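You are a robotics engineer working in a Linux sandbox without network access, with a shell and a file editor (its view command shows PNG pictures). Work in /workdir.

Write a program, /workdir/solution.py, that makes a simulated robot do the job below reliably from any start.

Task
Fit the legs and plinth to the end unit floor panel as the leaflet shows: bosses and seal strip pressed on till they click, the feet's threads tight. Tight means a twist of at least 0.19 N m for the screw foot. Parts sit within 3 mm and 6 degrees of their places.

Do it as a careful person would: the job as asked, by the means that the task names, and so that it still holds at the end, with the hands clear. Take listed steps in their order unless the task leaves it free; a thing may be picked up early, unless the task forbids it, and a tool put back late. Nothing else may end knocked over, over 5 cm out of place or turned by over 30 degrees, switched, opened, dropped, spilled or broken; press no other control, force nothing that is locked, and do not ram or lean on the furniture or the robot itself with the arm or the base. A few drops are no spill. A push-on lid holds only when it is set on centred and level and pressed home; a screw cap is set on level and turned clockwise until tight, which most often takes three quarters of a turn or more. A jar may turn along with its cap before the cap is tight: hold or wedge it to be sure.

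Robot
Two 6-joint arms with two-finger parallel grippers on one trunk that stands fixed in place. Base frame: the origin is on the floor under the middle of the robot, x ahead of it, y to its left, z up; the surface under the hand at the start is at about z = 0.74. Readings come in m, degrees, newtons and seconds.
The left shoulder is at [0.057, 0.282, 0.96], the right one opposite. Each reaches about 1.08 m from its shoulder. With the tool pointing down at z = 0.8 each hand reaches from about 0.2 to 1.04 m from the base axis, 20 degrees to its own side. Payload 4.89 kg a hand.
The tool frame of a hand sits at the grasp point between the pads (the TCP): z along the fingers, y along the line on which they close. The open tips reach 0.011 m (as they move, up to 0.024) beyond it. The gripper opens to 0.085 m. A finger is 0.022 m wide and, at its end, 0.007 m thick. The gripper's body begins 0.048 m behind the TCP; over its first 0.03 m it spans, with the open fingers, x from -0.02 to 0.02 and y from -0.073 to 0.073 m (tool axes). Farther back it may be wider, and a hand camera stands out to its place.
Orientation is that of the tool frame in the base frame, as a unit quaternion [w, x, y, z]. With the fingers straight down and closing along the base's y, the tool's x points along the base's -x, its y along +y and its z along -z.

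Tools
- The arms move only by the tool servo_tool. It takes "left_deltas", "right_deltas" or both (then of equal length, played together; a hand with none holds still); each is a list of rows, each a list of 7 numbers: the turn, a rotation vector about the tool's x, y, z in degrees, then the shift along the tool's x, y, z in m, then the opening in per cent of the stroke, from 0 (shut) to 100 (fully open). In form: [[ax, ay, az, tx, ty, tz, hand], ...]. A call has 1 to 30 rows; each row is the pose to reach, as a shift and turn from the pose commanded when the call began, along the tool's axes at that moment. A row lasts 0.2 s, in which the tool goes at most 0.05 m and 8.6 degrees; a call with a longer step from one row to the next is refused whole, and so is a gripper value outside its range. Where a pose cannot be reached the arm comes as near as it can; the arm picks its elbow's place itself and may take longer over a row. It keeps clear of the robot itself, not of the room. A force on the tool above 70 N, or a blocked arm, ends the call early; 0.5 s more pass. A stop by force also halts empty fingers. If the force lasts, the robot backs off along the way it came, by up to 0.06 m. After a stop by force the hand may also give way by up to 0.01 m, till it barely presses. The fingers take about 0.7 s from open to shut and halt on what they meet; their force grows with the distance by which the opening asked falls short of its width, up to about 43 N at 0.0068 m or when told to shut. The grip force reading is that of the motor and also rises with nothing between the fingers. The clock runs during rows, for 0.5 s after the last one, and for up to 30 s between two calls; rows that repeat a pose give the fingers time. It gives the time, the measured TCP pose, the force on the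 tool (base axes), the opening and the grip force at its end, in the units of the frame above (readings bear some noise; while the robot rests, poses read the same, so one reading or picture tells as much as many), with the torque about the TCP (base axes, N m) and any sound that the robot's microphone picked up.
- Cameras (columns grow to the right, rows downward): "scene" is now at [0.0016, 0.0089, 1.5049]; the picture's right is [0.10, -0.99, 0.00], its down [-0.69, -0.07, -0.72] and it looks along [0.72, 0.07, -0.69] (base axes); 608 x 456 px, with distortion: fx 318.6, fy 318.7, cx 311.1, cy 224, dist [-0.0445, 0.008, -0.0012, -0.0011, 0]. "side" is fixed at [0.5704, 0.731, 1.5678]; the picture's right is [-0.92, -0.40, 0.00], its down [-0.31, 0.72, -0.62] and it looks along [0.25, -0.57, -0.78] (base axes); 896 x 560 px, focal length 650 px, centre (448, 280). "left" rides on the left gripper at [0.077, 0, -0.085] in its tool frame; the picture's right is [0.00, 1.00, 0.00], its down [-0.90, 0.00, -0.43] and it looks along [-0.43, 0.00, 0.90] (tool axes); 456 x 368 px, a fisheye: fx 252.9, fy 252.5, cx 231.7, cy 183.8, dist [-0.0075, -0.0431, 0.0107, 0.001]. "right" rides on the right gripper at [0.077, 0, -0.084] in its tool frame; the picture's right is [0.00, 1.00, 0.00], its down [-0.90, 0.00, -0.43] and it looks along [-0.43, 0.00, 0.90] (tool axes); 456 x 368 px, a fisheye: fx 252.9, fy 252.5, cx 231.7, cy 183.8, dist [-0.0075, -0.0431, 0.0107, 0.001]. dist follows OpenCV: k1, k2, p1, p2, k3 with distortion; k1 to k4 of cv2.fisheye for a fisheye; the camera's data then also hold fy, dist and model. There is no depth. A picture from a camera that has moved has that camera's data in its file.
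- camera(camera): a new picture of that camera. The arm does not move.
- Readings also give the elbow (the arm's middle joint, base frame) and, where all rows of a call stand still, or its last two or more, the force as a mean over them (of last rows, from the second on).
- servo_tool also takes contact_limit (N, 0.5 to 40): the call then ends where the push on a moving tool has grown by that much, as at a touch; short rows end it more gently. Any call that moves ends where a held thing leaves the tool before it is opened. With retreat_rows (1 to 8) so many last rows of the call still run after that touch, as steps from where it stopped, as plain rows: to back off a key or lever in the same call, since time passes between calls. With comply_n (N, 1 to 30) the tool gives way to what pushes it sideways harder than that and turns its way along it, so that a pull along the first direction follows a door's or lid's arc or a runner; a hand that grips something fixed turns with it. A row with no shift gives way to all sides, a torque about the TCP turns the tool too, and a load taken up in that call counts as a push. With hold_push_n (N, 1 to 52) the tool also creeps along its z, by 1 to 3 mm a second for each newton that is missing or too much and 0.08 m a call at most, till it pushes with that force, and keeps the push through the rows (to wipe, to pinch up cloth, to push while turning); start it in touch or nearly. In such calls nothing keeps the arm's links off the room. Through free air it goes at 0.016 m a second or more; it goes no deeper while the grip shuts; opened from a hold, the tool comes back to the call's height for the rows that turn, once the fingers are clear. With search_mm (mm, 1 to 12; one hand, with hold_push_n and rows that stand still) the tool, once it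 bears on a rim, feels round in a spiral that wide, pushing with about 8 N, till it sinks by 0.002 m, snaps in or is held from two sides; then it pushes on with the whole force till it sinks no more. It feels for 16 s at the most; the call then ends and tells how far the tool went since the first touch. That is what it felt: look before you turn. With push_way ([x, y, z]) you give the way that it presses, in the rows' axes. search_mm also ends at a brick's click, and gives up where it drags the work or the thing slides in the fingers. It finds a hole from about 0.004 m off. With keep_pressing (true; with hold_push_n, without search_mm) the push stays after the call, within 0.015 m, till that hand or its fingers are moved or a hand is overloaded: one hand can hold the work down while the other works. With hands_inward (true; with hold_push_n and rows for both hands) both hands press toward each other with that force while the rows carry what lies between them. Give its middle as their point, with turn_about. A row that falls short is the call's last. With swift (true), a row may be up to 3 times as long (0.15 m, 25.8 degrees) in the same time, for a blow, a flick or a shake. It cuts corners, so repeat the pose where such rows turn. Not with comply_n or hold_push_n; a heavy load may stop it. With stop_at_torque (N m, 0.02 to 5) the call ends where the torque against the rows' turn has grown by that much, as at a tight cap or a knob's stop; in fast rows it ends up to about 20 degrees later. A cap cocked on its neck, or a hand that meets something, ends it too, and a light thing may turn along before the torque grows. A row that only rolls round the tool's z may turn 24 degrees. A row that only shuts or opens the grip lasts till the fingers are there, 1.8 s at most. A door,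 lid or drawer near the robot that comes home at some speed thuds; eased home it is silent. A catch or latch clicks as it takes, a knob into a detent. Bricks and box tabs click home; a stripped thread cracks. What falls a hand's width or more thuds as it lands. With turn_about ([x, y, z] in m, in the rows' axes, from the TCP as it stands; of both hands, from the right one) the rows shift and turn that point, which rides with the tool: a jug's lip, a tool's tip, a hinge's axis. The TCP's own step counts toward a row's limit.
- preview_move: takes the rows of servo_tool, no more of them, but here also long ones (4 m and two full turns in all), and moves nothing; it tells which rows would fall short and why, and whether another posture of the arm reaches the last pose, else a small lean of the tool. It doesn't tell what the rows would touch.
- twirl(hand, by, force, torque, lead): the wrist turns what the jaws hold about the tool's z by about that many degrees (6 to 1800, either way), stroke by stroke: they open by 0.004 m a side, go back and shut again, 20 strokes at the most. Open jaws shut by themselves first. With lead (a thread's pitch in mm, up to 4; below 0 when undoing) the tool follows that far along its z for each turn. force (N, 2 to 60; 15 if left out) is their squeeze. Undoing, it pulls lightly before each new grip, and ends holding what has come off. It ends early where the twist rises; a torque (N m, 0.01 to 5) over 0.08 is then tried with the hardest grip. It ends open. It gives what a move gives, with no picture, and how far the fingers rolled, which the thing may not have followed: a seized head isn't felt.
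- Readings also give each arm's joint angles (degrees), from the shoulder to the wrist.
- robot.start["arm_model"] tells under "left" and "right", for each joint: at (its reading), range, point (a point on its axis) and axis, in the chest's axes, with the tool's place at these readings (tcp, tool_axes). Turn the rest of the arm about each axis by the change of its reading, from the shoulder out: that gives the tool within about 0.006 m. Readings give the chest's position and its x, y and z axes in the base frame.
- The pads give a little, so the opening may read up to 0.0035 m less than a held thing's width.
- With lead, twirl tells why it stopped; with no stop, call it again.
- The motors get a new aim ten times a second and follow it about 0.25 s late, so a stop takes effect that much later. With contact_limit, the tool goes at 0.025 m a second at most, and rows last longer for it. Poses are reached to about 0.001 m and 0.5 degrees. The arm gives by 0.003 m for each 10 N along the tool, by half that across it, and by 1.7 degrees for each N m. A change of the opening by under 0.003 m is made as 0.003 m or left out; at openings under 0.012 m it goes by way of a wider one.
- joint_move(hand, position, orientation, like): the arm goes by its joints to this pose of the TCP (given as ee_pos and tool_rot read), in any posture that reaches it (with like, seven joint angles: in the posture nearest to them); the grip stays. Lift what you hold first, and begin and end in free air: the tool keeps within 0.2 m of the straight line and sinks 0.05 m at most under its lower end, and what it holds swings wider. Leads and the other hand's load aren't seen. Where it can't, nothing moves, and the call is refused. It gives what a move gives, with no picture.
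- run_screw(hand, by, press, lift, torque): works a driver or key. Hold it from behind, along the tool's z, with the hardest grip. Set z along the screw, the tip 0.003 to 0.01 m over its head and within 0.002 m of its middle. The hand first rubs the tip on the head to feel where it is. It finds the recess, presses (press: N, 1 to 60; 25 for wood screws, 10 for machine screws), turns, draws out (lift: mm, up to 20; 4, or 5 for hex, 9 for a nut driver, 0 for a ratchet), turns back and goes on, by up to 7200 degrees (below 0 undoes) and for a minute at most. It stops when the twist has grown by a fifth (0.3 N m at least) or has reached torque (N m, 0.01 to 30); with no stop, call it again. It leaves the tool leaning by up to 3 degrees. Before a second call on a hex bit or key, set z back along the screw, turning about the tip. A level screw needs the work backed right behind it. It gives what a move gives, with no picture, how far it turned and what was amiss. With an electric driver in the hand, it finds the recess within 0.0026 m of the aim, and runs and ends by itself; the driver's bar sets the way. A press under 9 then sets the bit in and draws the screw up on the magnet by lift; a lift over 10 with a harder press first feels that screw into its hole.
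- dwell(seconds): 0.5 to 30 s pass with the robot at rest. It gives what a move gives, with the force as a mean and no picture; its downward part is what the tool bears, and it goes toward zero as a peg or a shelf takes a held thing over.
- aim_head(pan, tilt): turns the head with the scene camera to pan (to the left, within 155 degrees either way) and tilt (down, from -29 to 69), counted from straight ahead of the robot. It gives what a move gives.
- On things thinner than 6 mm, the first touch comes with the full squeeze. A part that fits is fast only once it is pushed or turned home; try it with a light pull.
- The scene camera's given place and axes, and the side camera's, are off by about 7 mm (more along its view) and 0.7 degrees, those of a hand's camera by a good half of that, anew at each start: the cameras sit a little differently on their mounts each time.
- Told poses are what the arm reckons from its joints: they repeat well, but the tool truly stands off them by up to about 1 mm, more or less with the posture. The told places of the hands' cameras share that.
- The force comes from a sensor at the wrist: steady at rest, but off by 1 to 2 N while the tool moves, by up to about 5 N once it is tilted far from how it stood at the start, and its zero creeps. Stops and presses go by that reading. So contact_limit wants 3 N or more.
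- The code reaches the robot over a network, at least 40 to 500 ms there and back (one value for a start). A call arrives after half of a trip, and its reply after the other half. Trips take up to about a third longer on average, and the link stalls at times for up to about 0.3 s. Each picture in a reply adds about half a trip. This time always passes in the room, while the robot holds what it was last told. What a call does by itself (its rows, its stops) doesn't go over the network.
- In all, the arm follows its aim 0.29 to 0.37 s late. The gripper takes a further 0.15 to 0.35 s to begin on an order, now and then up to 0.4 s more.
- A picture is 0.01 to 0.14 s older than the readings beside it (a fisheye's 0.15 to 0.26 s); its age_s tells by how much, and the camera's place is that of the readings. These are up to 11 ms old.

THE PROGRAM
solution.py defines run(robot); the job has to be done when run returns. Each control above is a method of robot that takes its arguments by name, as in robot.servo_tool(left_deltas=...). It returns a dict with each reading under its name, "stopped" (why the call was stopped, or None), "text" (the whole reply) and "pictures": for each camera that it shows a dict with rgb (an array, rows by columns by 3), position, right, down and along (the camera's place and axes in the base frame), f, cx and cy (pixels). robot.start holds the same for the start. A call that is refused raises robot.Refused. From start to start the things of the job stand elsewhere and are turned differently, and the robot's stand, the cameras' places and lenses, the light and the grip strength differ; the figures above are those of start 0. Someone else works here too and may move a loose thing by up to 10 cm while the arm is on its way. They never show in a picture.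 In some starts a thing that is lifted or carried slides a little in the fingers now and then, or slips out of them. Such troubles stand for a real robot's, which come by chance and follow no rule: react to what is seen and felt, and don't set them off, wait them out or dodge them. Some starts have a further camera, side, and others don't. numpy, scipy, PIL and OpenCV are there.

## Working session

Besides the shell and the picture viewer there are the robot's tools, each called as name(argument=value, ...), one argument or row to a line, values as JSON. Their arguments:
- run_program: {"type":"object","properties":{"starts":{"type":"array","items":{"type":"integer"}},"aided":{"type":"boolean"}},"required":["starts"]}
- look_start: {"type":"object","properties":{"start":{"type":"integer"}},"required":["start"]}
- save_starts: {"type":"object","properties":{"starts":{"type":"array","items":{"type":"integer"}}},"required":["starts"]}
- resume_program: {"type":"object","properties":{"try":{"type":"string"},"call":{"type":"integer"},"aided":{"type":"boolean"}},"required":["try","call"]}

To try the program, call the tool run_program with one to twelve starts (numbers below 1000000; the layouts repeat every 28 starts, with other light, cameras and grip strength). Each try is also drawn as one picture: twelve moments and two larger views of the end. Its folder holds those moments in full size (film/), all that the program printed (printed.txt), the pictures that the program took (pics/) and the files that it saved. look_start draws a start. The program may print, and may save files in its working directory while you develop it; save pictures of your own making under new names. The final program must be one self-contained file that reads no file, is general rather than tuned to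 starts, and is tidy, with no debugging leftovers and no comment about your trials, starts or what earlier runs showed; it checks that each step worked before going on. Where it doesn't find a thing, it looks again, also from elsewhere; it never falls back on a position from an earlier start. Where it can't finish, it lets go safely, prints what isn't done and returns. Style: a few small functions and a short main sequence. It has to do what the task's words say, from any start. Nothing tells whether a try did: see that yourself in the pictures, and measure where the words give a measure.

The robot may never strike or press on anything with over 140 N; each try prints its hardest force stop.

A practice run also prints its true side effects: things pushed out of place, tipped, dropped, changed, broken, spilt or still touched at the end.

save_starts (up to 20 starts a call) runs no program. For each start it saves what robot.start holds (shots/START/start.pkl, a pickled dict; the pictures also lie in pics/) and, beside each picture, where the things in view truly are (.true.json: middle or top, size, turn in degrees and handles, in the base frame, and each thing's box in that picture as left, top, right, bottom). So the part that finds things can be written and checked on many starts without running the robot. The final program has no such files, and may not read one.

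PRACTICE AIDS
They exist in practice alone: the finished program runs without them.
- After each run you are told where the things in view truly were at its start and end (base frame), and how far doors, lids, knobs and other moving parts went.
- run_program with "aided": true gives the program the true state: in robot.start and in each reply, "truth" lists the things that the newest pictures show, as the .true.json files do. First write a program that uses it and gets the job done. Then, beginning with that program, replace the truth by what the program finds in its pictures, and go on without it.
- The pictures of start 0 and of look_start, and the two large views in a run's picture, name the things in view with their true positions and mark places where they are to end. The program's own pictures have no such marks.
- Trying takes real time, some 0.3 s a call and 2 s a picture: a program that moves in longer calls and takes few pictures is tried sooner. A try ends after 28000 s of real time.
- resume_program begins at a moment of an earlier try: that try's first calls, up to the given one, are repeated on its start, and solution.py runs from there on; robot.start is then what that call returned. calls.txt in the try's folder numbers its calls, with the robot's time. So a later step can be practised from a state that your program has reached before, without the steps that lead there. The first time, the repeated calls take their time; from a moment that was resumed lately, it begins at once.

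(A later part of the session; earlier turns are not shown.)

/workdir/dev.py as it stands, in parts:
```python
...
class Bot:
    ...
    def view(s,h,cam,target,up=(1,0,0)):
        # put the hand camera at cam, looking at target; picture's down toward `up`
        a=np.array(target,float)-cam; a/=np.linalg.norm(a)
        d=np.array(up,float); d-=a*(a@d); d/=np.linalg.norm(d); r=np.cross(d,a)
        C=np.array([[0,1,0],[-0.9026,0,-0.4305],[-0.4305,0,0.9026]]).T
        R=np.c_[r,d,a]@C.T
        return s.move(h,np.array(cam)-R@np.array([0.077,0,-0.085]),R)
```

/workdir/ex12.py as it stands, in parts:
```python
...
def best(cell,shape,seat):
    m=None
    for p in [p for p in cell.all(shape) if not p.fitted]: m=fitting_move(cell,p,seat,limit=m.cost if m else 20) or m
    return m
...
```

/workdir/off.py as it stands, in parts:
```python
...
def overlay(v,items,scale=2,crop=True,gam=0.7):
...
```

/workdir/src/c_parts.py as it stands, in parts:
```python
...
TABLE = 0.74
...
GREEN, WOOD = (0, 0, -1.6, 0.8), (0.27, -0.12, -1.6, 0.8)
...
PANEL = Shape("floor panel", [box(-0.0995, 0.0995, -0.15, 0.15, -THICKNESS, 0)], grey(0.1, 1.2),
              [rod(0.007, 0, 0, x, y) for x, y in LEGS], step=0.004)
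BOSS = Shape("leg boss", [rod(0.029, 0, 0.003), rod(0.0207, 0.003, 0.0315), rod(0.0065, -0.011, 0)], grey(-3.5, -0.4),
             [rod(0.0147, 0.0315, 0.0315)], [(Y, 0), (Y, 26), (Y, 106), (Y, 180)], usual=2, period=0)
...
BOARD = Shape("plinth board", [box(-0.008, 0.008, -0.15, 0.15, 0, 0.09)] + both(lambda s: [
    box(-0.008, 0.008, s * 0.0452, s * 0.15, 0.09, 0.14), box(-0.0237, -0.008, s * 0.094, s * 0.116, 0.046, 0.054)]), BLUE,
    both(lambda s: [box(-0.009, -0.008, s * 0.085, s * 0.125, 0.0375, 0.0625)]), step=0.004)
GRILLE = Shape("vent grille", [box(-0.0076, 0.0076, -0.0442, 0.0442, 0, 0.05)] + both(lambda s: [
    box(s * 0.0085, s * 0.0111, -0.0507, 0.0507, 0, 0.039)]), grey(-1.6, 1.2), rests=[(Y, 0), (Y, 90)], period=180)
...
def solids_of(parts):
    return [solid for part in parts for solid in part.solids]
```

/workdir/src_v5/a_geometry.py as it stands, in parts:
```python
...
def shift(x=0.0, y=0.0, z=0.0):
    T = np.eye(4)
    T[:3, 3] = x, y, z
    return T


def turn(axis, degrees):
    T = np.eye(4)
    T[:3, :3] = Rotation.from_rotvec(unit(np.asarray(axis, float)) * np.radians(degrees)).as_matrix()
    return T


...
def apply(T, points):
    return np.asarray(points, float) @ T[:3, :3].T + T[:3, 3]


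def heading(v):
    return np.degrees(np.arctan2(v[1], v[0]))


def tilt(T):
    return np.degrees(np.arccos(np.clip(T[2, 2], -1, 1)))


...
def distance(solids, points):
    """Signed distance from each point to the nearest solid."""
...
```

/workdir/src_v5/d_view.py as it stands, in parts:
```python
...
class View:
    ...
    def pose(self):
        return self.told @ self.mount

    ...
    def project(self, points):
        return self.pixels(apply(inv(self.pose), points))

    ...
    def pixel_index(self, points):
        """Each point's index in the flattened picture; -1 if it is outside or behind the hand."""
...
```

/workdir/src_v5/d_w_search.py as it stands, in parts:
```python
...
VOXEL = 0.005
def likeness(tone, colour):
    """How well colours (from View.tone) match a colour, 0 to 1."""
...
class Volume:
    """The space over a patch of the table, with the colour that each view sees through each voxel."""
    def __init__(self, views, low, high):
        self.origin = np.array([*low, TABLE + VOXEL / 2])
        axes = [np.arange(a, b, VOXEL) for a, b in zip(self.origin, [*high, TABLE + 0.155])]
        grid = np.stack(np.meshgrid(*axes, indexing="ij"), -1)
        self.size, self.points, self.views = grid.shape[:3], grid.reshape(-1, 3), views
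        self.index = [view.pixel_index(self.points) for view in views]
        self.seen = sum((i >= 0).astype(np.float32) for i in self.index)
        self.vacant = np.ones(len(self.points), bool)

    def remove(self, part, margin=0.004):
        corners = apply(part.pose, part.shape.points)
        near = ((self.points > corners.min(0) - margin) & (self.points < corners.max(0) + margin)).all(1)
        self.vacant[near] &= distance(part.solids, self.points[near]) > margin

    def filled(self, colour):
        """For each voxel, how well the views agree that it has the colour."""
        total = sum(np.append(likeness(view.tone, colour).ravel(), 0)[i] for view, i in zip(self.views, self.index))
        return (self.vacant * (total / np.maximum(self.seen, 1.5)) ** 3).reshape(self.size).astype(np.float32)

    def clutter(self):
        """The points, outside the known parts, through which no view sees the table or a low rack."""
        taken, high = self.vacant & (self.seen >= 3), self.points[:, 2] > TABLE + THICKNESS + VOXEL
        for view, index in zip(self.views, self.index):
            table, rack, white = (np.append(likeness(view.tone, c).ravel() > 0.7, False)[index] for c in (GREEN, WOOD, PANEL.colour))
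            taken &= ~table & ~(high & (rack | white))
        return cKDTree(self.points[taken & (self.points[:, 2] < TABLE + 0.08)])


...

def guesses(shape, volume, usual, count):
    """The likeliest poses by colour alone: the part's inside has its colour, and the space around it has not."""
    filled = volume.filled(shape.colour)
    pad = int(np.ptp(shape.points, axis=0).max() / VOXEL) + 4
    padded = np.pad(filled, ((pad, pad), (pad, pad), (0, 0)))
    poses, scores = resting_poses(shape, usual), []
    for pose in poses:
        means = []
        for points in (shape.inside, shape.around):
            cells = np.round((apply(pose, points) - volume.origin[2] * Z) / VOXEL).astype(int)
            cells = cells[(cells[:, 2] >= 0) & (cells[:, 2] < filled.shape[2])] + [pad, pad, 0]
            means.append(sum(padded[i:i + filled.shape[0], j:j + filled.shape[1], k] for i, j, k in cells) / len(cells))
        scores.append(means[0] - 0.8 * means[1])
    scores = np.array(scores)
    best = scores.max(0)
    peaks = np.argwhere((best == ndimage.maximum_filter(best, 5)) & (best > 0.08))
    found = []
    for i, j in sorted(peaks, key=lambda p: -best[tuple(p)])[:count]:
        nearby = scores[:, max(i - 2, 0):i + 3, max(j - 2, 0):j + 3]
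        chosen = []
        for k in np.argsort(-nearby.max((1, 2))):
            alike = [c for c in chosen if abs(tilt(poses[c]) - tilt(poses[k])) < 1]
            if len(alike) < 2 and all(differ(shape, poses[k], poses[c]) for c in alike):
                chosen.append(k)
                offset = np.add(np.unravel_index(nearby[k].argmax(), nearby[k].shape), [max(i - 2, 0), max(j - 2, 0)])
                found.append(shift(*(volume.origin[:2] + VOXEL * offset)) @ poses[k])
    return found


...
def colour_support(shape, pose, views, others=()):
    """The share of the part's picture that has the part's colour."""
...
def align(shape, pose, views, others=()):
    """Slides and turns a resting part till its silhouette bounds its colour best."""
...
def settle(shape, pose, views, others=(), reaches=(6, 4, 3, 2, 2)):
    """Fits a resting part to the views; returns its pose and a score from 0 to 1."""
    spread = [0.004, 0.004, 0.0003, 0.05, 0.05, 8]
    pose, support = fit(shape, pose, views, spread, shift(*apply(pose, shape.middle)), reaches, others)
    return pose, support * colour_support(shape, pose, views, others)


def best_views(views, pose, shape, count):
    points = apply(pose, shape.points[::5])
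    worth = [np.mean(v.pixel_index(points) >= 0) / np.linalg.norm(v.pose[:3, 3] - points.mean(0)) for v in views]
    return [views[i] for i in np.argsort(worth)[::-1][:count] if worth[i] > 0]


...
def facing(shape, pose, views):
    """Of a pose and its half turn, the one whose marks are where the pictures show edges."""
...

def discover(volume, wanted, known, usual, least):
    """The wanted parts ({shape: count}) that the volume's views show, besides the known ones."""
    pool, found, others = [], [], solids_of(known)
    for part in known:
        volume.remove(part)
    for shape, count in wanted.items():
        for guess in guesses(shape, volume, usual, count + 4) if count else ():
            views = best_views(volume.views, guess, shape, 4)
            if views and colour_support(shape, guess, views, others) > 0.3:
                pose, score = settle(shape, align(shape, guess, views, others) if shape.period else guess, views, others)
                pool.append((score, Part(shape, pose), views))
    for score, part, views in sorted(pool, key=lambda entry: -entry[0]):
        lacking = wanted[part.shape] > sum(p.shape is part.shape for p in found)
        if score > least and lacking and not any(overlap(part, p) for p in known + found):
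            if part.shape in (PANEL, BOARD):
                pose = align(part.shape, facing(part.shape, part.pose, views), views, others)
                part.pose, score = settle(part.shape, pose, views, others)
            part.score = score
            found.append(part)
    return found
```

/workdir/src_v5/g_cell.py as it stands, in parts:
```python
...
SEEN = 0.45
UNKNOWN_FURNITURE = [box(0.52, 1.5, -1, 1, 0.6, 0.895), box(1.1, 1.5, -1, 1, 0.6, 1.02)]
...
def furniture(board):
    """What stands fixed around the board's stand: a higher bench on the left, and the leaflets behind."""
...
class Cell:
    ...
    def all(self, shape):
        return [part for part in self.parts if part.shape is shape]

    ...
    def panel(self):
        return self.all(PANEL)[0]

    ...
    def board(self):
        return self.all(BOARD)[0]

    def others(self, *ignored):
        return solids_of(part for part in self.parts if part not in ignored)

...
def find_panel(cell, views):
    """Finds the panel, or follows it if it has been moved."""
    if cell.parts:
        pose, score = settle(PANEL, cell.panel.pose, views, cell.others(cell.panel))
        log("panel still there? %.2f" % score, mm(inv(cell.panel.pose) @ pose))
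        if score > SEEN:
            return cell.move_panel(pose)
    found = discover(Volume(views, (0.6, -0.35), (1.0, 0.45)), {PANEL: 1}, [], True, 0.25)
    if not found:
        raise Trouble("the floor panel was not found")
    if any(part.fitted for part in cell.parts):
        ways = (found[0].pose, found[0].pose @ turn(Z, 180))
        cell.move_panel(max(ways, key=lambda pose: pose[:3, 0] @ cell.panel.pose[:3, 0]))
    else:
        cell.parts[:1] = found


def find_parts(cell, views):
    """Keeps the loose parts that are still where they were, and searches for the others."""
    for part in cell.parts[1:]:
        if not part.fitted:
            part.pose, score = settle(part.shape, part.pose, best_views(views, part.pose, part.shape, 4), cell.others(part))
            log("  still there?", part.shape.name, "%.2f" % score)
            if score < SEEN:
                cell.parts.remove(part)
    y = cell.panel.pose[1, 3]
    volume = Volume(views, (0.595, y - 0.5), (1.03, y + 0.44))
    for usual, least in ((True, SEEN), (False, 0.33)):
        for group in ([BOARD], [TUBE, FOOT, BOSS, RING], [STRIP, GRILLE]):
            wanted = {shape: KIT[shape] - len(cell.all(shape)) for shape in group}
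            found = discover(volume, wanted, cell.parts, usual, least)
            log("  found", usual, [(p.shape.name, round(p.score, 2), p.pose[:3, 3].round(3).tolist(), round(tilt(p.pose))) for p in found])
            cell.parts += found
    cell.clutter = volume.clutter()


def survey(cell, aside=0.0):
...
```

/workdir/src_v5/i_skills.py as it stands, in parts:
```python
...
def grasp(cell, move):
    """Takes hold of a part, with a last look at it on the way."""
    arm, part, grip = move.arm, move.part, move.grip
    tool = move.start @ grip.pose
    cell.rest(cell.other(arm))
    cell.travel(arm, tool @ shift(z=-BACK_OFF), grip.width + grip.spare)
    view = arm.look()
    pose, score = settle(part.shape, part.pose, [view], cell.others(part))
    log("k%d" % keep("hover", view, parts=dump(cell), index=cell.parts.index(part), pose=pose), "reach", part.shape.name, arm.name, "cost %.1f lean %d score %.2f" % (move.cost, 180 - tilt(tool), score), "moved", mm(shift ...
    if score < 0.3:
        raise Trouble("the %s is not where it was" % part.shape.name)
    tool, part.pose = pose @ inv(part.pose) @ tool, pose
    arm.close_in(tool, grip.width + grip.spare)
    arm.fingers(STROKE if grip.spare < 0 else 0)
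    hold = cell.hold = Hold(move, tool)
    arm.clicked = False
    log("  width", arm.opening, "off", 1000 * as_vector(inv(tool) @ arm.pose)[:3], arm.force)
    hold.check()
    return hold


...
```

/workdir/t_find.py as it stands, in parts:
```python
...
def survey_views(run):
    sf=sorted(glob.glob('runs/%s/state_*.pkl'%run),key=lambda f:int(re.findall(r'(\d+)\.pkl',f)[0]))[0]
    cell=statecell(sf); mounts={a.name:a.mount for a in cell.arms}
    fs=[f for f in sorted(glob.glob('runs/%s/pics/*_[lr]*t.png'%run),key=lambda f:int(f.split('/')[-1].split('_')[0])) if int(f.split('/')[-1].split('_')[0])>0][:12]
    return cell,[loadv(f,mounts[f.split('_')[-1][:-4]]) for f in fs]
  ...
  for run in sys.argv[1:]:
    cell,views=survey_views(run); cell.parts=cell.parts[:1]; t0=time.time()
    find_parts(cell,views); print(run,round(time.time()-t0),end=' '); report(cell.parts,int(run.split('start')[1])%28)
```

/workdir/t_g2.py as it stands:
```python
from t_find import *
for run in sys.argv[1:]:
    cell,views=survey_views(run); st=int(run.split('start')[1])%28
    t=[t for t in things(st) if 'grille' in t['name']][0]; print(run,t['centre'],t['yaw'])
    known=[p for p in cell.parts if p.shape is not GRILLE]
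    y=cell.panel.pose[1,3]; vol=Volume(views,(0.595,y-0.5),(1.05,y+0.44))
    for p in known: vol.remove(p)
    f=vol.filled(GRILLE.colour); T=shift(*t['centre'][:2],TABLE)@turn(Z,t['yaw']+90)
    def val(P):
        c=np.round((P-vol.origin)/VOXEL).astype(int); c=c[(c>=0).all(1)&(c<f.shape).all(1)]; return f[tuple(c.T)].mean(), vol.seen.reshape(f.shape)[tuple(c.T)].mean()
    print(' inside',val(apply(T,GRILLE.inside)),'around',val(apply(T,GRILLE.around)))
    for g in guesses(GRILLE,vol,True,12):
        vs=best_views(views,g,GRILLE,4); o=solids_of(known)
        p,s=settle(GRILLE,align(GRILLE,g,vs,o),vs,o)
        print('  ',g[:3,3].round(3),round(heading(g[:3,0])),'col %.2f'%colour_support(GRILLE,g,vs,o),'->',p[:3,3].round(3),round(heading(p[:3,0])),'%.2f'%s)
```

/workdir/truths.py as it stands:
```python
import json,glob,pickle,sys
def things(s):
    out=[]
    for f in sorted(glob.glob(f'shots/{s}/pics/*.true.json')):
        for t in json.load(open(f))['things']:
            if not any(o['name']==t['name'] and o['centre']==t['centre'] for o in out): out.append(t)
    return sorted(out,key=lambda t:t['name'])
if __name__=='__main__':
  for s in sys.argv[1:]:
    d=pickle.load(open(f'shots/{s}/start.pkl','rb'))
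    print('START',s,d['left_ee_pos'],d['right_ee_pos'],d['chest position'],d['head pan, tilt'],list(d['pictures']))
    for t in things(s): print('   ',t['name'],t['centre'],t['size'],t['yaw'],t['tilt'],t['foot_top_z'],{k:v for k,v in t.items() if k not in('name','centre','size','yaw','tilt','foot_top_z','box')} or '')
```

View /workdir/runs/028_start44/pics/000_side.png

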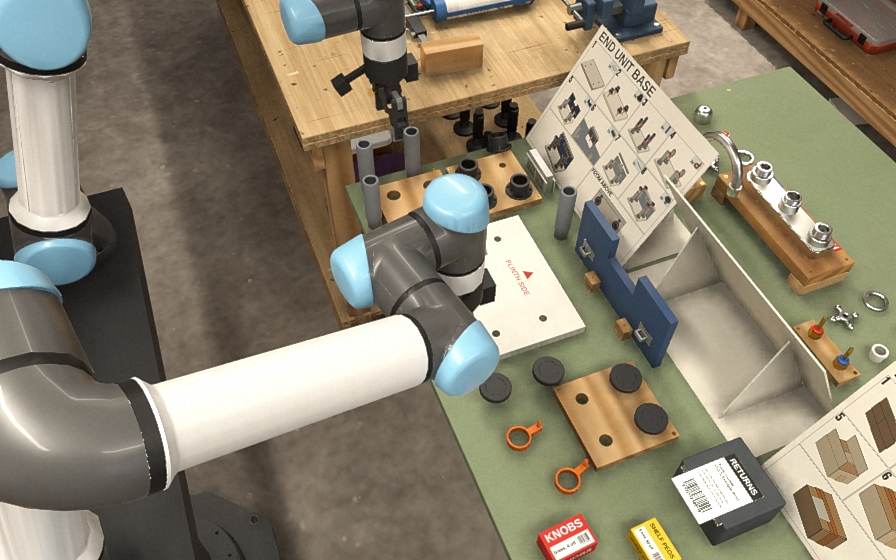

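```bash
cd /workdir; export OMP_NUM_THREADS=1; cat > t_g3.py <<'EOF'
from t_find import *
ims=[]
for run in sys.argv[1:]:
    cell,views=survey_views(run); st=int(run.split('start')[1])%28
    known=[p for p in cell.parts if p.shape is not GRILLE]
    y=cell.panel.pose[1,3]; vol=Volume(views,(0.595,y-0.5),(1.05,y+0.44))
    for p in known: vol.remove(p)
    f=vol.filled(GRILLE.colour)
    g=np.prod([1-0.8*np.append(likeness(v.tone,GREEN).ravel(),0)[i] for v,i in zip(views,vol.index)],axis=0).reshape(f.shape)
    ims.append(np.vstack([np.hstack([cv2.resize((255*a[::-1,::-1,k0:k1].mean(2)).astype(np.uint8),None,fx=3,fy=3,interpolation=0) for a in (f,f*g)]) for k0,k1 in ((1,9),)]))
cv2.imwrite('v/a.png',np.vstack(ims))
EOF
python3 t_g3.py 028_start44 028_start50 026_start0
```

```text
(no output)
```

View /workdir/v/a.png

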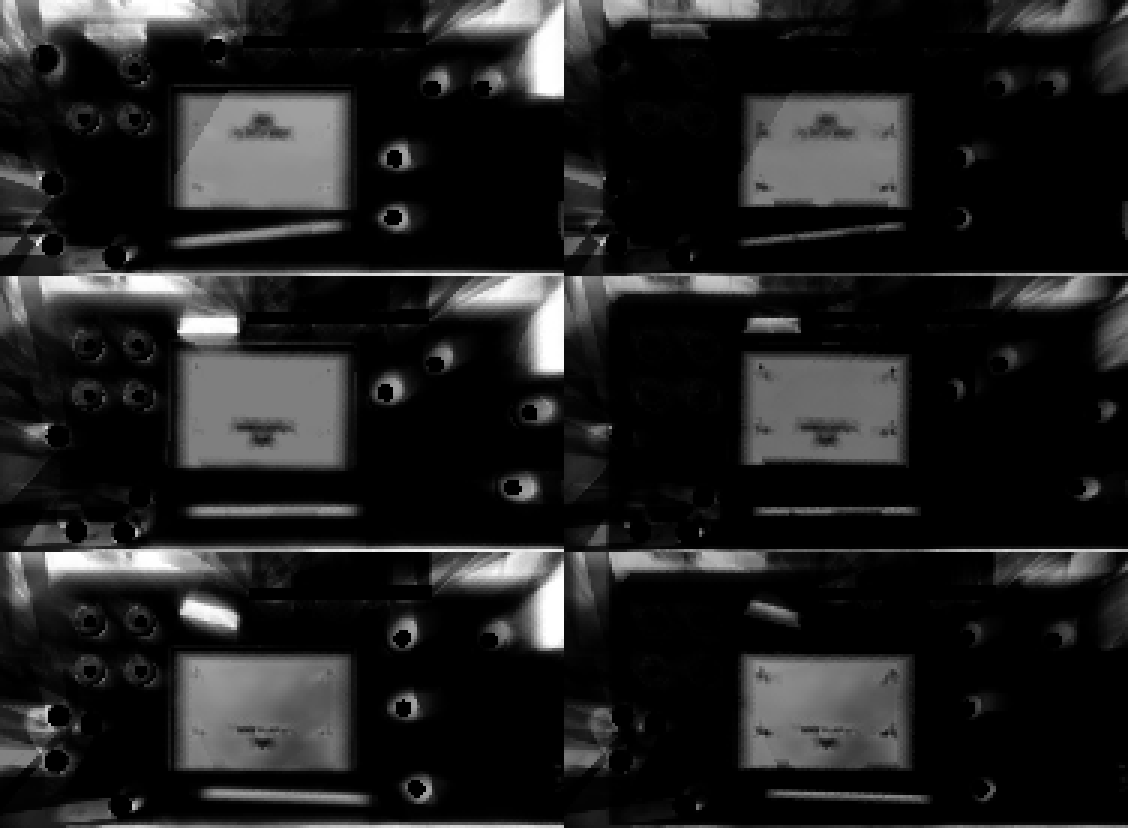

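```bash
cd /workdir; export OMP_NUM_THREADS=1; python3 - <<'EOF'
import re
p='src/d_w_search.py'; s=open(p).read()
s=s.replace('''        self.vacant = np.ones(len(self.points), bool)
''','''        self.vacant = np.ones(len(self.points), bool)
        self.carved = np.prod([1 - 0.4 * through for through in self.through(GREEN)], axis=0)

    def through(self, colour):
        """For each view, how well what it sees through each voxel matches the colour."""
        return [np.append(likeness(view.tone, colour).ravel(), 0)[i].astype(np.float32) for view, i in zip(self.views, self.index)]
''')
s=s.replace('''        total = sum(np.append(likeness(view.tone, colour).ravel(), 0)[i] for view, i in zip(self.views, self.index))
        return (self.vacant * (total / np.maximum(self.seen, 1.5)) ** 3).reshape(self.size).astype(np.float32)
''','''        share = sum(self.through(colour)) / np.maximum(self.seen, 1.5)
        return (self.vacant * self.carved * share ** 3).reshape(self.size)
''')
s=s.replace('''        for view, index in zip(self.views, self.index):
            table, rack, white = (np.append(likeness(view.tone, c).ravel() > 0.7, False)[index] for c in (GREEN, WOOD, PANEL.colour))
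            taken &= ~table & ~(high & (rack | white))
''','''        for colour, where in ((GREEN, True), (WOOD, high), (PANEL.colour, high)):
            taken &= ~(where & (np.max(self.through(colour), axis=0) > 0.7))
''')
s=s.replace('''def guesses(shape, volume, usual, count):''','''def guesses(shape, volume, usual, count, furniture):''')
s=s.replace('''np.pad(filled, ((pad, pad), (pad, pad), (0, 0)))''','''np.pad(filled, ((pad, pad), (pad, pad), (0, 0)), "edge")''')
s=s.replace('''    found = []
    for i, j in sorted(peaks, key=lambda p: -best[tuple(p)])[:count]:
''','''    peaks = peaks[distance(furniture, volume.origin + VOXEL * np.c_[peaks, np.ones(len(peaks))]) > 0.008]
    found = []
    for i, j in sorted(peaks, key=lambda p: -best[tuple(p)])[:count]:
''')
s=s.replace('def discover(volume, wanted, known, usual, least):','def discover(volume, wanted, known, usual, least, furniture=()):')
s=s.replace('guesses(shape, volume, usual, count + 4)','guesses(shape, volume, usual, count + 8, furniture)')
open(p,'w').write(s)
p='src/g_cell.py'; s=open(p).read()
s=s.replace('''(1.03, y + 0.44))
    for usual, least in ((True, SEEN), (False, 0.33)):''','''(1.05, y + 0.44))
    for usual in (True, False):''')
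s=s.replace('''            found = discover(volume, wanted, cell.parts, usual, least)
''','''            found = discover(volume, wanted, cell.parts, usual, SEEN, furniture(cell.stand) if cell.stand is not None else ())
''')
open(p,'w').write(s)
EOF
grep -n "furniture" src/*.py | cut -c1-170
```

```text
src/d_w_search.py:67:def guesses(shape, volume, usual, count, furniture):
src/d_w_search.py:83:    peaks = peaks[distance(furniture, volume.origin + VOXEL * np.c_[peaks, np.ones(len(peaks))]) > 0.008]
src/d_w_search.py:170:def discover(volume, wanted, known, usual, least, furniture=()):
src/d_w_search.py:176:        for guess in guesses(shape, volume, usual, count + 8, furniture) if count else ():
src/g_cell.py:11:def furniture(board):
src/g_cell.py:27:        self.furniture = UNKNOWN_FURNITURE
src/g_cell.py:44:        return Room(self.furniture + self.others(*ignored), self.clutter)
src/g_cell.py:52:        solids = self.furniture + self.others(hold and hold.part) + other.solids(other.pose, other.opening)
src/g_cell.py:110:            found = discover(volume, wanted, cell.parts, usual, SEEN, furniture(cell.stand) if cell.stand is not None else ())
src/g_cell.py:133:    if cell.all(BOARD) and cell.furniture is UNKNOWN_FURNITURE:
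src/g_cell.py:134:        cell.furniture = furniture(cell.board.pose)
src/h_plan.py:111:    room = Room(cell.furniture + solids_of(done + rest), cell.clutter)
src/k_feet.py:43:        poses = sweep(cell.other(arm), foot.pose, Room(cell.furniture + cell.others(foot) + holding, cell.clutter), 6)
```

```bash
cd /workdir; export OMP_NUM_THREADS=1; python3 - <<'EOF'
p='src/g_cell.py'; s=open(p).read()
s=s.replace('''            found = discover(volume, wanted, cell.parts, usual, SEEN, furniture(cell.stand) if cell.stand is not None else ())
''','''            found = discover(volume, wanted, cell.parts, usual, SEEN, [] if cell.furniture is UNKNOWN_FURNITURE else cell.furniture)
''')
s=s.replace('''            cell.parts += found
    cell.clutter''','''            cell.parts += found
            if cell.all(BOARD) and cell.furniture is UNKNOWN_FURNITURE:
                cell.furniture = furniture(cell.board.pose)
    cell.clutter''')
s=s.replace('''    find_parts(cell, views)
    if cell.all(BOARD) and cell.furniture is UNKNOWN_FURNITURE:
        cell.furniture = furniture(cell.board.pose)
''','''    find_parts(cell, views)
''')
open(p,'w').write(s)
p='t_find.py'; s=open(p).read()
s=s.replace("cell.parts=cell.parts[:1];","cell.parts=cell.parts[:1]; cell.furniture=UNKNOWN_FURNITURE;")
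open(p,'w').write(s)
EOF
python3 t_find.py 026_start0 026_start8 028_start44 028_start50
```

```text
026_start0 40    panel 0.51 e0 y1 ;   board 0.55 e1 y0 ;   strip 0.77 (0.643,0.094) ;   grille 0.64 e1 y0 ;   ring 0.65 e1 y-0 | 0.56 e0 y0 ;   tube 0.80 e1 | 0.71 e1 | 0.71 e1 | 0.70 e1 ;   boss 0.71 e1 | 0.71 e1 | 0.66 e1 | 0.75 e1 ;   foot 0.86 e0 | 0.81 e1 | 0.79 e1 | 0.73 (0.906,-0.247) ;
026_start8 31    panel 0.51 e2 y-0 ;   board 0.61 e1 y-0 ;   strip 0.75 (0.643,0.145) ;   grille 0.72 e1 y-0 ;   ring 0.72 e2 y0 | 0.71 e1 y0 ;   tube 0.81 e1 | 0.79 e1 | 0.74 e1 | 0.69 e1 ;   boss 0.75 e1 | 0.74 e1 | 0.74 e1 | 0.71 e1 ;   foot 0.85 e2 | 0.77 e1 | 0.74 e1 | 0.72 (0.905,-0.197) ;
028_start44 41    panel 0.53 e1 y-0 ;   board 0.51 e0 y0 ;   strip 0.80 (0.661,0.077) ;   grille  MISSING;   ring 0.64 e0 y1 | 0.59 e1 y-0 ;   tube 0.81 e0 | 0.77 e0 | 0.77 e0 | 0.75 e0 ;   boss 0.73 e0 | 0.71 e0 | 0.68 e1 t26/26 | 0.46 e5 ;   foot 0.78 e0 | 0.77 e0 | 0.71 e0 | 0.65 (0.906,-0.297) ;
028_start50 40    panel 0.43 e1 y0 ;   board 0.51 e1 y0 ;   strip 0.72 (0.659,0.060) ;   grille 0.60 e1 y-0 ;   ring 0.60 e1 y0 | 0.60 e1 y-0 ;   tube 0.77 e1 | 0.76 e1 | 0.74 e1 | 0.72 e1 ;   boss 0.74 e1 | 0.72 e1 | 0.70 e1 | 0.70 e1 ;   foot 0.80 e1 | 0.78 (0.699,-0.340) | 0.73 e1 | 0.67 e2 ;
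```

```bash
cd /workdir; export OMP_NUM_THREADS=1; sed -i 's/guesses(GRILLE,vol,True,12)/guesses(GRILLE,vol,True,9,cell.furniture)/' t_g2.py; python3 t_g2.py 028_start44; cat > t_g4.py <<'EOF'
from t_find import *
run='028_start44'
cell,views=survey_views(run); y=cell.panel.pose[1,3]; vol=Volume(views,(0.595,y-0.5),(1.05,y+0.44)); known=cell.parts[:2]
for p in known: vol.remove(p)
print([ (t['centre'],t['tilt']) for t in things(16) if 'boss' in t['name']])
for g in guesses(BOSS,vol,True,12,cell.furniture):
    vs=best_views(views,g,BOSS,4); o=solids_of(known)
    p,s=settle(BOSS,g,vs,o)
    print('  ',g[:3,3].round(3),round(tilt(g)),round(heading(g[:3,2])),'col %.2f'%colour_support(BOSS,g,vs,o),'->',p[:3,3].round(3),'%.2f'%s)
EOF
python3 t_g4.py
```

```text
028_start44 [1.001, 0.314, 0.765] 89.0
 inside (np.float32(0.4527625), np.float32(7.2555556)) around (np.float32(0.31615797), np.float32(7.25))
   [0.875 0.094 0.74 ] 0 col 1.00 -> [0.87  0.098 0.74 ] 0 0.14
   [0.875 0.084 0.74 ] 165 col 0.96 -> [0.87  0.092 0.74 ] 180 0.14
   [0.875 0.044 0.74 ] 0 col 0.99 -> [0.869 0.05  0.74 ] 0 0.12
   [0.87  0.034 0.74 ] 165 col 0.99 -> [0.869 0.039 0.74 ] 180 0.12
   [ 0.755 -0.041  0.74 ] 90 col 0.91 -> [ 0.753 -0.051  0.74 ] 89 0.13
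   [ 0.745 -0.041  0.74 ] 120 col 0.90 -> [ 0.754 -0.034  0.74 ] 112 0.09
   [0.87  0.009 0.74 ] 0 col 1.00 -> [0.869 0.015 0.74 ] -1 0.13
   [0.87  0.004 0.74 ] 165 col 1.00 -> [0.871 0.015 0.74 ] 175 0.12
   [0.875 0.024 0.74 ] 0 col 0.99 -> [0.869 0.033 0.74 ] 0 0.12
   [0.87  0.014 0.74 ] 165 col 0.99 -> [0.871 0.016 0.74 ] 175 0.12
   [ 0.835 -0.041  0.74 ] 90 col 0.98 -> [ 0.837 -0.05   0.74 ] 92 0.11
   [ 0.84  -0.041  0.74 ] 120 col 0.99 -> [ 0.836 -0.048  0.74 ] 107 0.10
   [0.875 0.144 0.74 ] 0 col 1.00 -> [0.87  0.133 0.74 ] -1 0.14
   [0.87  0.134 0.74 ] 165 col 1.00 -> [0.87  0.133 0.74 ] 179 0.14
   [ 0.87  -0.031  0.74 ] 165 col 0.98 -> [ 0.869 -0.031  0.74 ] -180 0.17
   [ 0.875 -0.021  0.74 ] 0 col 0.99 -> [ 0.869 -0.023  0.74 ] 0 0.14
   [ 0.8   -0.041  0.74 ] 90 col 0.95 -> [ 0.796 -0.051  0.74 ] 96 0.10
   [ 0.795 -0.041  0.74 ] 120 col 0.96 -> [ 0.806 -0.04   0.74 ] 118 0.09
[([0.854, 0.367, 0.768], 0), ([0.854, 0.283, 0.768], 0), ([0.954, 0.429, 0.762], 26), ([0.936, 0.283, 0.768], 0)]
   [ 0.685 -0.151  0.758] 0 0 col 0.99 -> [ 0.682 -0.152  0.758] 0.34
   [ 0.692 -0.147  0.753] 26 -120 col 0.97 -> [ 0.691 -0.148  0.753] 0.27
   [ 0.682 -0.147  0.753] 26 -45 col 0.98 -> [ 0.684 -0.146  0.753] 0.29
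   [ 0.905 -0.216  0.758] 0 0 col 0.96 -> [ 0.905 -0.218  0.758] 0.34
   [ 0.907 -0.212  0.753] 26 -45 col 0.96 -> [ 0.91  -0.211  0.753] 0.32
   [ 0.902 -0.229  0.753] 26 45 col 0.93 -> [ 0.904 -0.225  0.753] 0.30
   [0.637 0.428 0.753] 26 -45 col 0.87 -> [0.636 0.429 0.753] 0.32
   [0.637 0.421 0.753] 26 45 col 0.86 -> [0.637 0.42  0.753] 0.32
   [0.645 0.419 0.758] 0 0 col 0.85 -> [0.647 0.422 0.758] 0.35
   [ 0.905 -0.301  0.758] 0 0 col 0.97 -> [ 0.905 -0.305  0.758] 0.32
   [ 0.907 -0.302  0.753] 26 -45 col 0.89 -> [ 0.909 -0.3    0.753] 0.35
   [ 0.902 -0.314  0.753] 26 45 col 0.88 -> [ 0.903 -0.311  0.753] 0.34
   [ 0.79  -0.156  0.758] 0 0 col 0.96 -> [ 0.791 -0.157  0.758] 0.34
   [ 0.789 -0.146  0.753] 26 -75 col 0.97 -> [ 0.787 -0.146  0.753] 0.32
   [ 0.782 -0.164  0.753] 26 45 col 0.95 -> [ 0.783 -0.16   0.753] 0.30
   [0.633 0.306 0.753] 26 135 col 0.80 -> [0.634 0.306 0.753] 0.28
   [0.633 0.323 0.753] 26 -135 col 0.82 -> [0.631 0.324 0.753] 0.30
   [0.625 0.309 0.758] 0 0 col 0.78 -> [0.626 0.31  0.758] 0.30
   [0.742 0.421 0.753] 26 45 col 0.85 -> [0.744 0.421 0.753] 0.30
   [0.75  0.429 0.758] 0 0 col 0.86 -> [0.753 0.43  0.758] 0.33
   [0.753 0.416 0.753] 26 135 col 0.84 -> [0.753 0.419 0.753] 0.33
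   [0.952 0.431 0.753] 26 45 col 0.93 -> [0.953 0.424 0.753] 0.68
   [0.964 0.437 0.753] 26 -150 col 0.98 -> [0.963 0.434 0.753] 0.46
   [0.95  0.424 0.758] 0 0 col 0.97 -> [0.953 0.428 0.758] 0.49
   [0.855 0.369 0.758] 0 0 col 0.87 -> [0.854 0.367 0.758] 0.71
   [0.86  0.379 0.753] 26 -90 col 0.87 -> [0.858 0.378 0.753] 0.42
   [0.856 0.372 0.753] 26 -30 col 0.86 -> [0.851 0.368 0.753] 0.44
   [0.945 0.284 0.758] 0 0 col 0.92 -> [0.941 0.283 0.758] 0.46
   [0.942 0.281 0.753] 26 45 col 0.89 -> [0.94  0.281 0.753] 0.40
   [0.942 0.288 0.753] 26 -45 col 0.93 -> [0.938 0.284 0.753] 0.43
   [0.975 0.149 0.758] 0 0 col 0.72 -> [0.974 0.148 0.758] 0.21
   [0.967 0.141 0.753] 26 45 col 0.75 -> [0.971 0.135 0.753] 0.25
   [0.967 0.153 0.753] 26 -45 col 0.74 -> [0.967 0.154 0.753] 0.22
   [0.86  0.284 0.758] 0 0 col 0.95 -> [0.854 0.283 0.758] 0.73
   [0.857 0.288 0.753] 26 -45 col 0.94 -> [0.852 0.284 0.753] 0.49
   [0.852 0.281 0.753] 26 45 col 0.94 -> [0.852 0.28  0.753] 0.47
```

```bash
cd /workdir; export OMP_NUM_THREADS=1; python3 - <<'EOF'
p='src/d_w_search.py'; s=open(p).read()
s=s.replace('def guesses(shape, volume, usual, count, furniture):','def guesses(shape, volume, usual, count, taken):')
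s=s.replace('''    peaks = np.argwhere((best == ndimage.maximum_filter(best, 5)) & (best > 0.08))
    peaks = peaks[distance(furniture, volume.origin + VOXEL * np.c_[peaks, np.ones(len(peaks))]) > 0.008]
    found = []
    for i, j in sorted(peaks, key=lambda p: -best[tuple(p)])[:count]:
''','''    peaks = sorted(np.argwhere((best == ndimage.maximum_filter(best, 5)) & (best > 0.05)), key=lambda p: -best[tuple(p)])

    def free(peak):
        pose = shift(*(volume.origin[:2] + VOXEL * peak)) @ poses[scores[:, peak[0], peak[1]].argmax()]
        return np.mean(distance(taken, apply(pose, shape.inside)) < 0) < 0.1

    found = []
    for i, j in itertools.islice(filter(free, peaks), count):
''')
s=s.replace('''count + 8, furniture) if count else ():''','''count + 8, others + furniture) if count else ():''')
s=s.replace('least, furniture=()):','least, furniture):')
s=s.replace('''align(shape, guess, views, others) if shape.period else guess, views, others)''','''align(shape, guess, views, others), views, others)''')
s=s.replace('''def best_views(''','''def resettle(shape, pose, views, others=()):
    """The best of several fits that start around the pose."""
    starts = [(0, 0)] + [0.006 * turn(Z, way)[:2, 0] for way in range(0, 360, 60)]
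    fits = [settle(shape, shift(*start) @ pose, views, others) for start in starts]
    return max(fits, key=lambda entry: entry[1] - 5 * np.linalg.norm((entry[0] - pose)[:3, 3]))


def best_views(''')
s=s.replace('''            if part.shape in (PANEL, BOARD):
                pose = align(part.shape, facing(part.shape, part.pose, views), views, others)
                part.pose, score = settle(part.shape, pose, views, others)
''','''            if part.shape in (PANEL, BOARD):
                part.pose = align(part.shape, facing(part.shape, part.pose, views), views, others)
            part.pose, score = resettle(part.shape, part.pose, views, others)
''')
open(p,'w').write(s)
p='src/g_cell.py'; s=open(p).read()
s=s.replace('{PANEL: 1}, [], True, 0.25)','{PANEL: 1}, [], True, 0.25, [])')
s=s.replace('part.pose, score = settle(part.shape, part.pose, best_views(','part.pose, score = resettle(part.shape, part.pose, best_views(')
open(p,'w').write(s)
p='src/i_skills.py'; s=open(p).read()
s=s.replace('pose, score = settle(part.shape, part.pose, [view], cell.others(part))','pose, score = resettle(part.shape, part.pose, [view], cell.others(part))')
open(p,'w').write(s)
EOF
python3 t_find.py 026_start0 026_start8 028_start44 028_start50
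```

```text
026_start0 58    panel 0.51 e0 y1 ;   board 0.55 e1 y0 ;   strip 0.77 (0.643,0.094) ;   grille 0.65 e1 y1 ;   ring 0.66 e1 y-0 | 0.57 e0 y0 ;   tube 0.80 e1 | 0.72 e1 | 0.72 e1 | 0.71 e1 ;   boss 0.72 e1 | 0.72 e1 | 0.66 e1 | 0.74 e1 ;   foot 0.86 e0 | 0.81 e1 | 0.79 e1 | 0.73 (0.906,-0.247) ;
026_start8 45    panel 0.51 e2 y-0 ;   board 0.61 e1 y-0 ;   strip 0.78 (0.643,0.145) ;   grille 0.72 e1 y-0 ;   ring 0.72 e2 y0 | 0.71 e1 y0 ;   tube 0.81 e1 | 0.79 e1 | 0.75 e1 | 0.70 e2 ;   boss 0.75 e1 | 0.75 e1 | 0.74 e1 | 0.71 e1 ;   foot 0.85 e2 | 0.78 e1 | 0.75 e1 | 0.72 (0.905,-0.197) ;
028_start44 54    panel 0.53 e1 y-0 ;   board 0.51 e0 y0 ;   strip 0.80 (0.661,0.077) ;   grille  MISSING;   ring 0.64 e0 y1 | 0.60 e1 y-0 ;   tube 0.81 e0 | 0.77 e0 | 0.78 e0 | 0.77 e0 ;   boss 0.73 e0 | 0.71 e0 | 0.71 e0 | 0.69 e1 t26/26 ;   foot 0.78 e0 | 0.78 e0 | 0.71 e0 | 0.64 (0.906,-0.297) ;
028_start50 59    panel 0.43 e1 y0 ;   board 0.51 e1 y0 ;   strip 0.72 (0.659,0.059) ;   grille 0.61 e1 y-0 ;   ring 0.61 e1 y0 | 0.60 e1 y-0 ;   tube 0.78 e1 | 0.76 e1 | 0.74 e1 | 0.72 e1 ;   boss 0.74 e1 | 0.72 e1 | 0.70 e1 | 0.70 e1 ;   foot 0.80 e1 | 0.78 (0.699,-0.340) | 0.74 e1 | 0.68 e1 ;
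```

```bash
cd /workdir; export OMP_NUM_THREADS=1; sed -i 's/9,cell.furniture)/14,cell.furniture+solids_of(known))/' t_g2.py; python3 t_g2.py 028_start44; python3 - <<'EOF'
from t_find import *
cell,views=survey_views('028_start44')
T=shift(1.001,0.314,TABLE)@turn(Z,179); ims=[]
for v in views:
    i=v.pixel_index(apply(T,GRILLE.inside)); 
    if (i>=0).mean()<.5: continue
    t=v.tone.reshape(-1,3)[i[i>=0]]; print(v.name,np.percentile(t,(10,50,90),axis=0).round(2).tolist(),likeness(t,GRILLE.colour).mean().round(2),likeness(t,GREEN).mean().round(2))
    im=overlay(v,[(GRILLE,T)],scale=3,crop=False); c=(v.project(apply(T,[GRILLE.middle]))[0]*3).astype(int); ims.append(np.pad(im,((150,150),(150,150),(0,0)))[c[1]:c[1]+300,c[0]:c[0]+300])
while len(ims)%4: ims.append(ims[0]*0)
cv2.imwrite('v/a.png',np.vstack([np.hstack(ims[i:i+4]) for i in range(0,len(ims),4)]))
EOF
```

```text
028_start44 [1.001, 0.314, 0.765] 89.0
 inside (np.float32(0.4527625), np.float32(7.2555556)) around (np.float32(0.31615797), np.float32(7.25))
   [ 0.595 -0.256  0.74 ] 0 col 0.87 -> [ 0.59  -0.263  0.74 ] 0 0.28
   [ 0.595 -0.261  0.74 ] 165 col 0.81 -> [ 0.59  -0.265  0.74 ] -180 0.26
   [ 0.595 -0.206  0.74 ] 0 col 0.86 -> [ 0.59  -0.203  0.74 ] 0 0.29
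   [ 0.595 -0.216  0.74 ] 165 col 0.81 -> [ 0.591 -0.217  0.74 ] 180 0.28
   [ 0.595 -0.326  0.74 ] 0 col 0.86 -> [ 0.591 -0.32   0.74 ] 0 0.30
   [ 0.595 -0.316  0.74 ] 165 col 0.78 -> [ 0.591 -0.323  0.74 ] 180 0.28
   [ 0.595 -0.276  0.74 ] 0 col 0.87 -> [ 0.591 -0.28   0.74 ] 0 0.28
   [ 0.595 -0.286  0.74 ] 165 col 0.80 -> [ 0.598 -0.274  0.74 ] 168 0.15
   [ 0.595 -0.306  0.74 ] 0 col 0.86 -> [ 0.591 -0.301  0.74 ] 0 0.28
   [ 0.595 -0.301  0.74 ] 165 col 0.79 -> [ 0.591 -0.3    0.74 ] 180 0.28
   [ 0.595 -0.241  0.74 ] 0 col 0.87 -> [ 0.591 -0.248  0.74 ] 0 0.27
   [ 0.595 -0.246  0.74 ] 165 col 0.81 -> [ 0.59  -0.258  0.74 ] -180 0.27
   [ 0.595 -0.366  0.74 ] 0 col 0.84 -> [ 0.591 -0.369  0.74 ] 0 0.31
   [ 0.595 -0.376  0.74 ] 165 col 0.76 -> [ 0.591 -0.382  0.74 ] 180 0.32
   [ 0.595 -0.171  0.74 ] 0 col 0.84 -> [ 0.59  -0.177  0.74 ] 0 0.31
   [ 0.595 -0.181  0.74 ] 165 col 0.76 -> [ 0.59  -0.185  0.74 ] -180 0.31
   [ 0.595 -0.401  0.74 ] 0 col 0.81 -> [ 0.591 -0.402  0.74 ] 0 0.33
   [ 0.595 -0.401  0.74 ] 165 col 0.74 -> [ 0.591 -0.399  0.74 ] 180 0.33
   [1.03  0.194 0.74 ] 165 col 0.91 -> [1.043 0.195 0.74 ] 177 0.27
   [1.04  0.199 0.74 ] 90 col 0.81 -> [1.041 0.191 0.74 ] 79 0.19
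   [0.595 0.324 0.74 ] 0 col 0.77 -> [0.59  0.322 0.74 ] 0 0.34
   [0.595 0.329 0.74 ] 165 col 0.78 -> [0.59  0.333 0.74 ] 180 0.33
   [1.005 0.314 0.74 ] 0 col 0.86 -> [1.    0.314 0.74 ] -1 0.62
   [1.015 0.319 0.74 ] 30 col 0.84 -> [1.005 0.315 0.74 ] 15 0.41
   [0.595 0.289 0.74 ] 0 col 0.82 -> [0.59  0.288 0.74 ] 0 0.35
   [0.595 0.299 0.74 ] 165 col 0.75 -> [0.59  0.298 0.74 ] -180 0.33
   [ 0.595 -0.096  0.74 ] 0 col 0.85 -> [ 0.59  -0.096  0.74 ] 0 0.31
   [ 0.595 -0.086  0.74 ] 165 col 0.78 -> [ 0.59  -0.085  0.74 ] -180 0.29
runs/028_start44/pics/005_right.png [[0.08, 0.09, -0.96], [0.13, 0.13, -0.25], [0.18, 0.19, 0.24]] 0.85 0.26
runs/028_start44/pics/014_left.png [[0.09, 0.06, -1.18], [0.14, 0.13, -0.46], [0.19, 0.18, 0.14]] 0.78 0.21
runs/028_start44/pics/017_left.png [[0.07, 0.13, -0.98], [0.1, 0.17, -0.32], [0.14, 0.22, 0.27]] 0.99 0.19
runs/028_start44/pics/022_left.png [[0.04, 0.19, 0.21], [0.06, 0.23, 0.76], [0.08, 0.24, 0.88]] 0.99 0.02
runs/028_start44/pics/025_left.png [[0.09, 0.12, -1.36], [0.12, 0.17, -0.75], [0.17, 0.21, 0.14]] 0.97 0.25
runs/028_start44/pics/029_left.png [[0.09, 0.06, -1.15], [0.14, 0.14, -0.44], [0.21, 0.2, 0.19]] 0.77 0.2
runs/028_start44/pics/046_right.png [[0.08, 0.12, -0.96], [0.12, 0.16, -0.29], [0.16, 0.18, 0.28]] 0.93 0.17
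```

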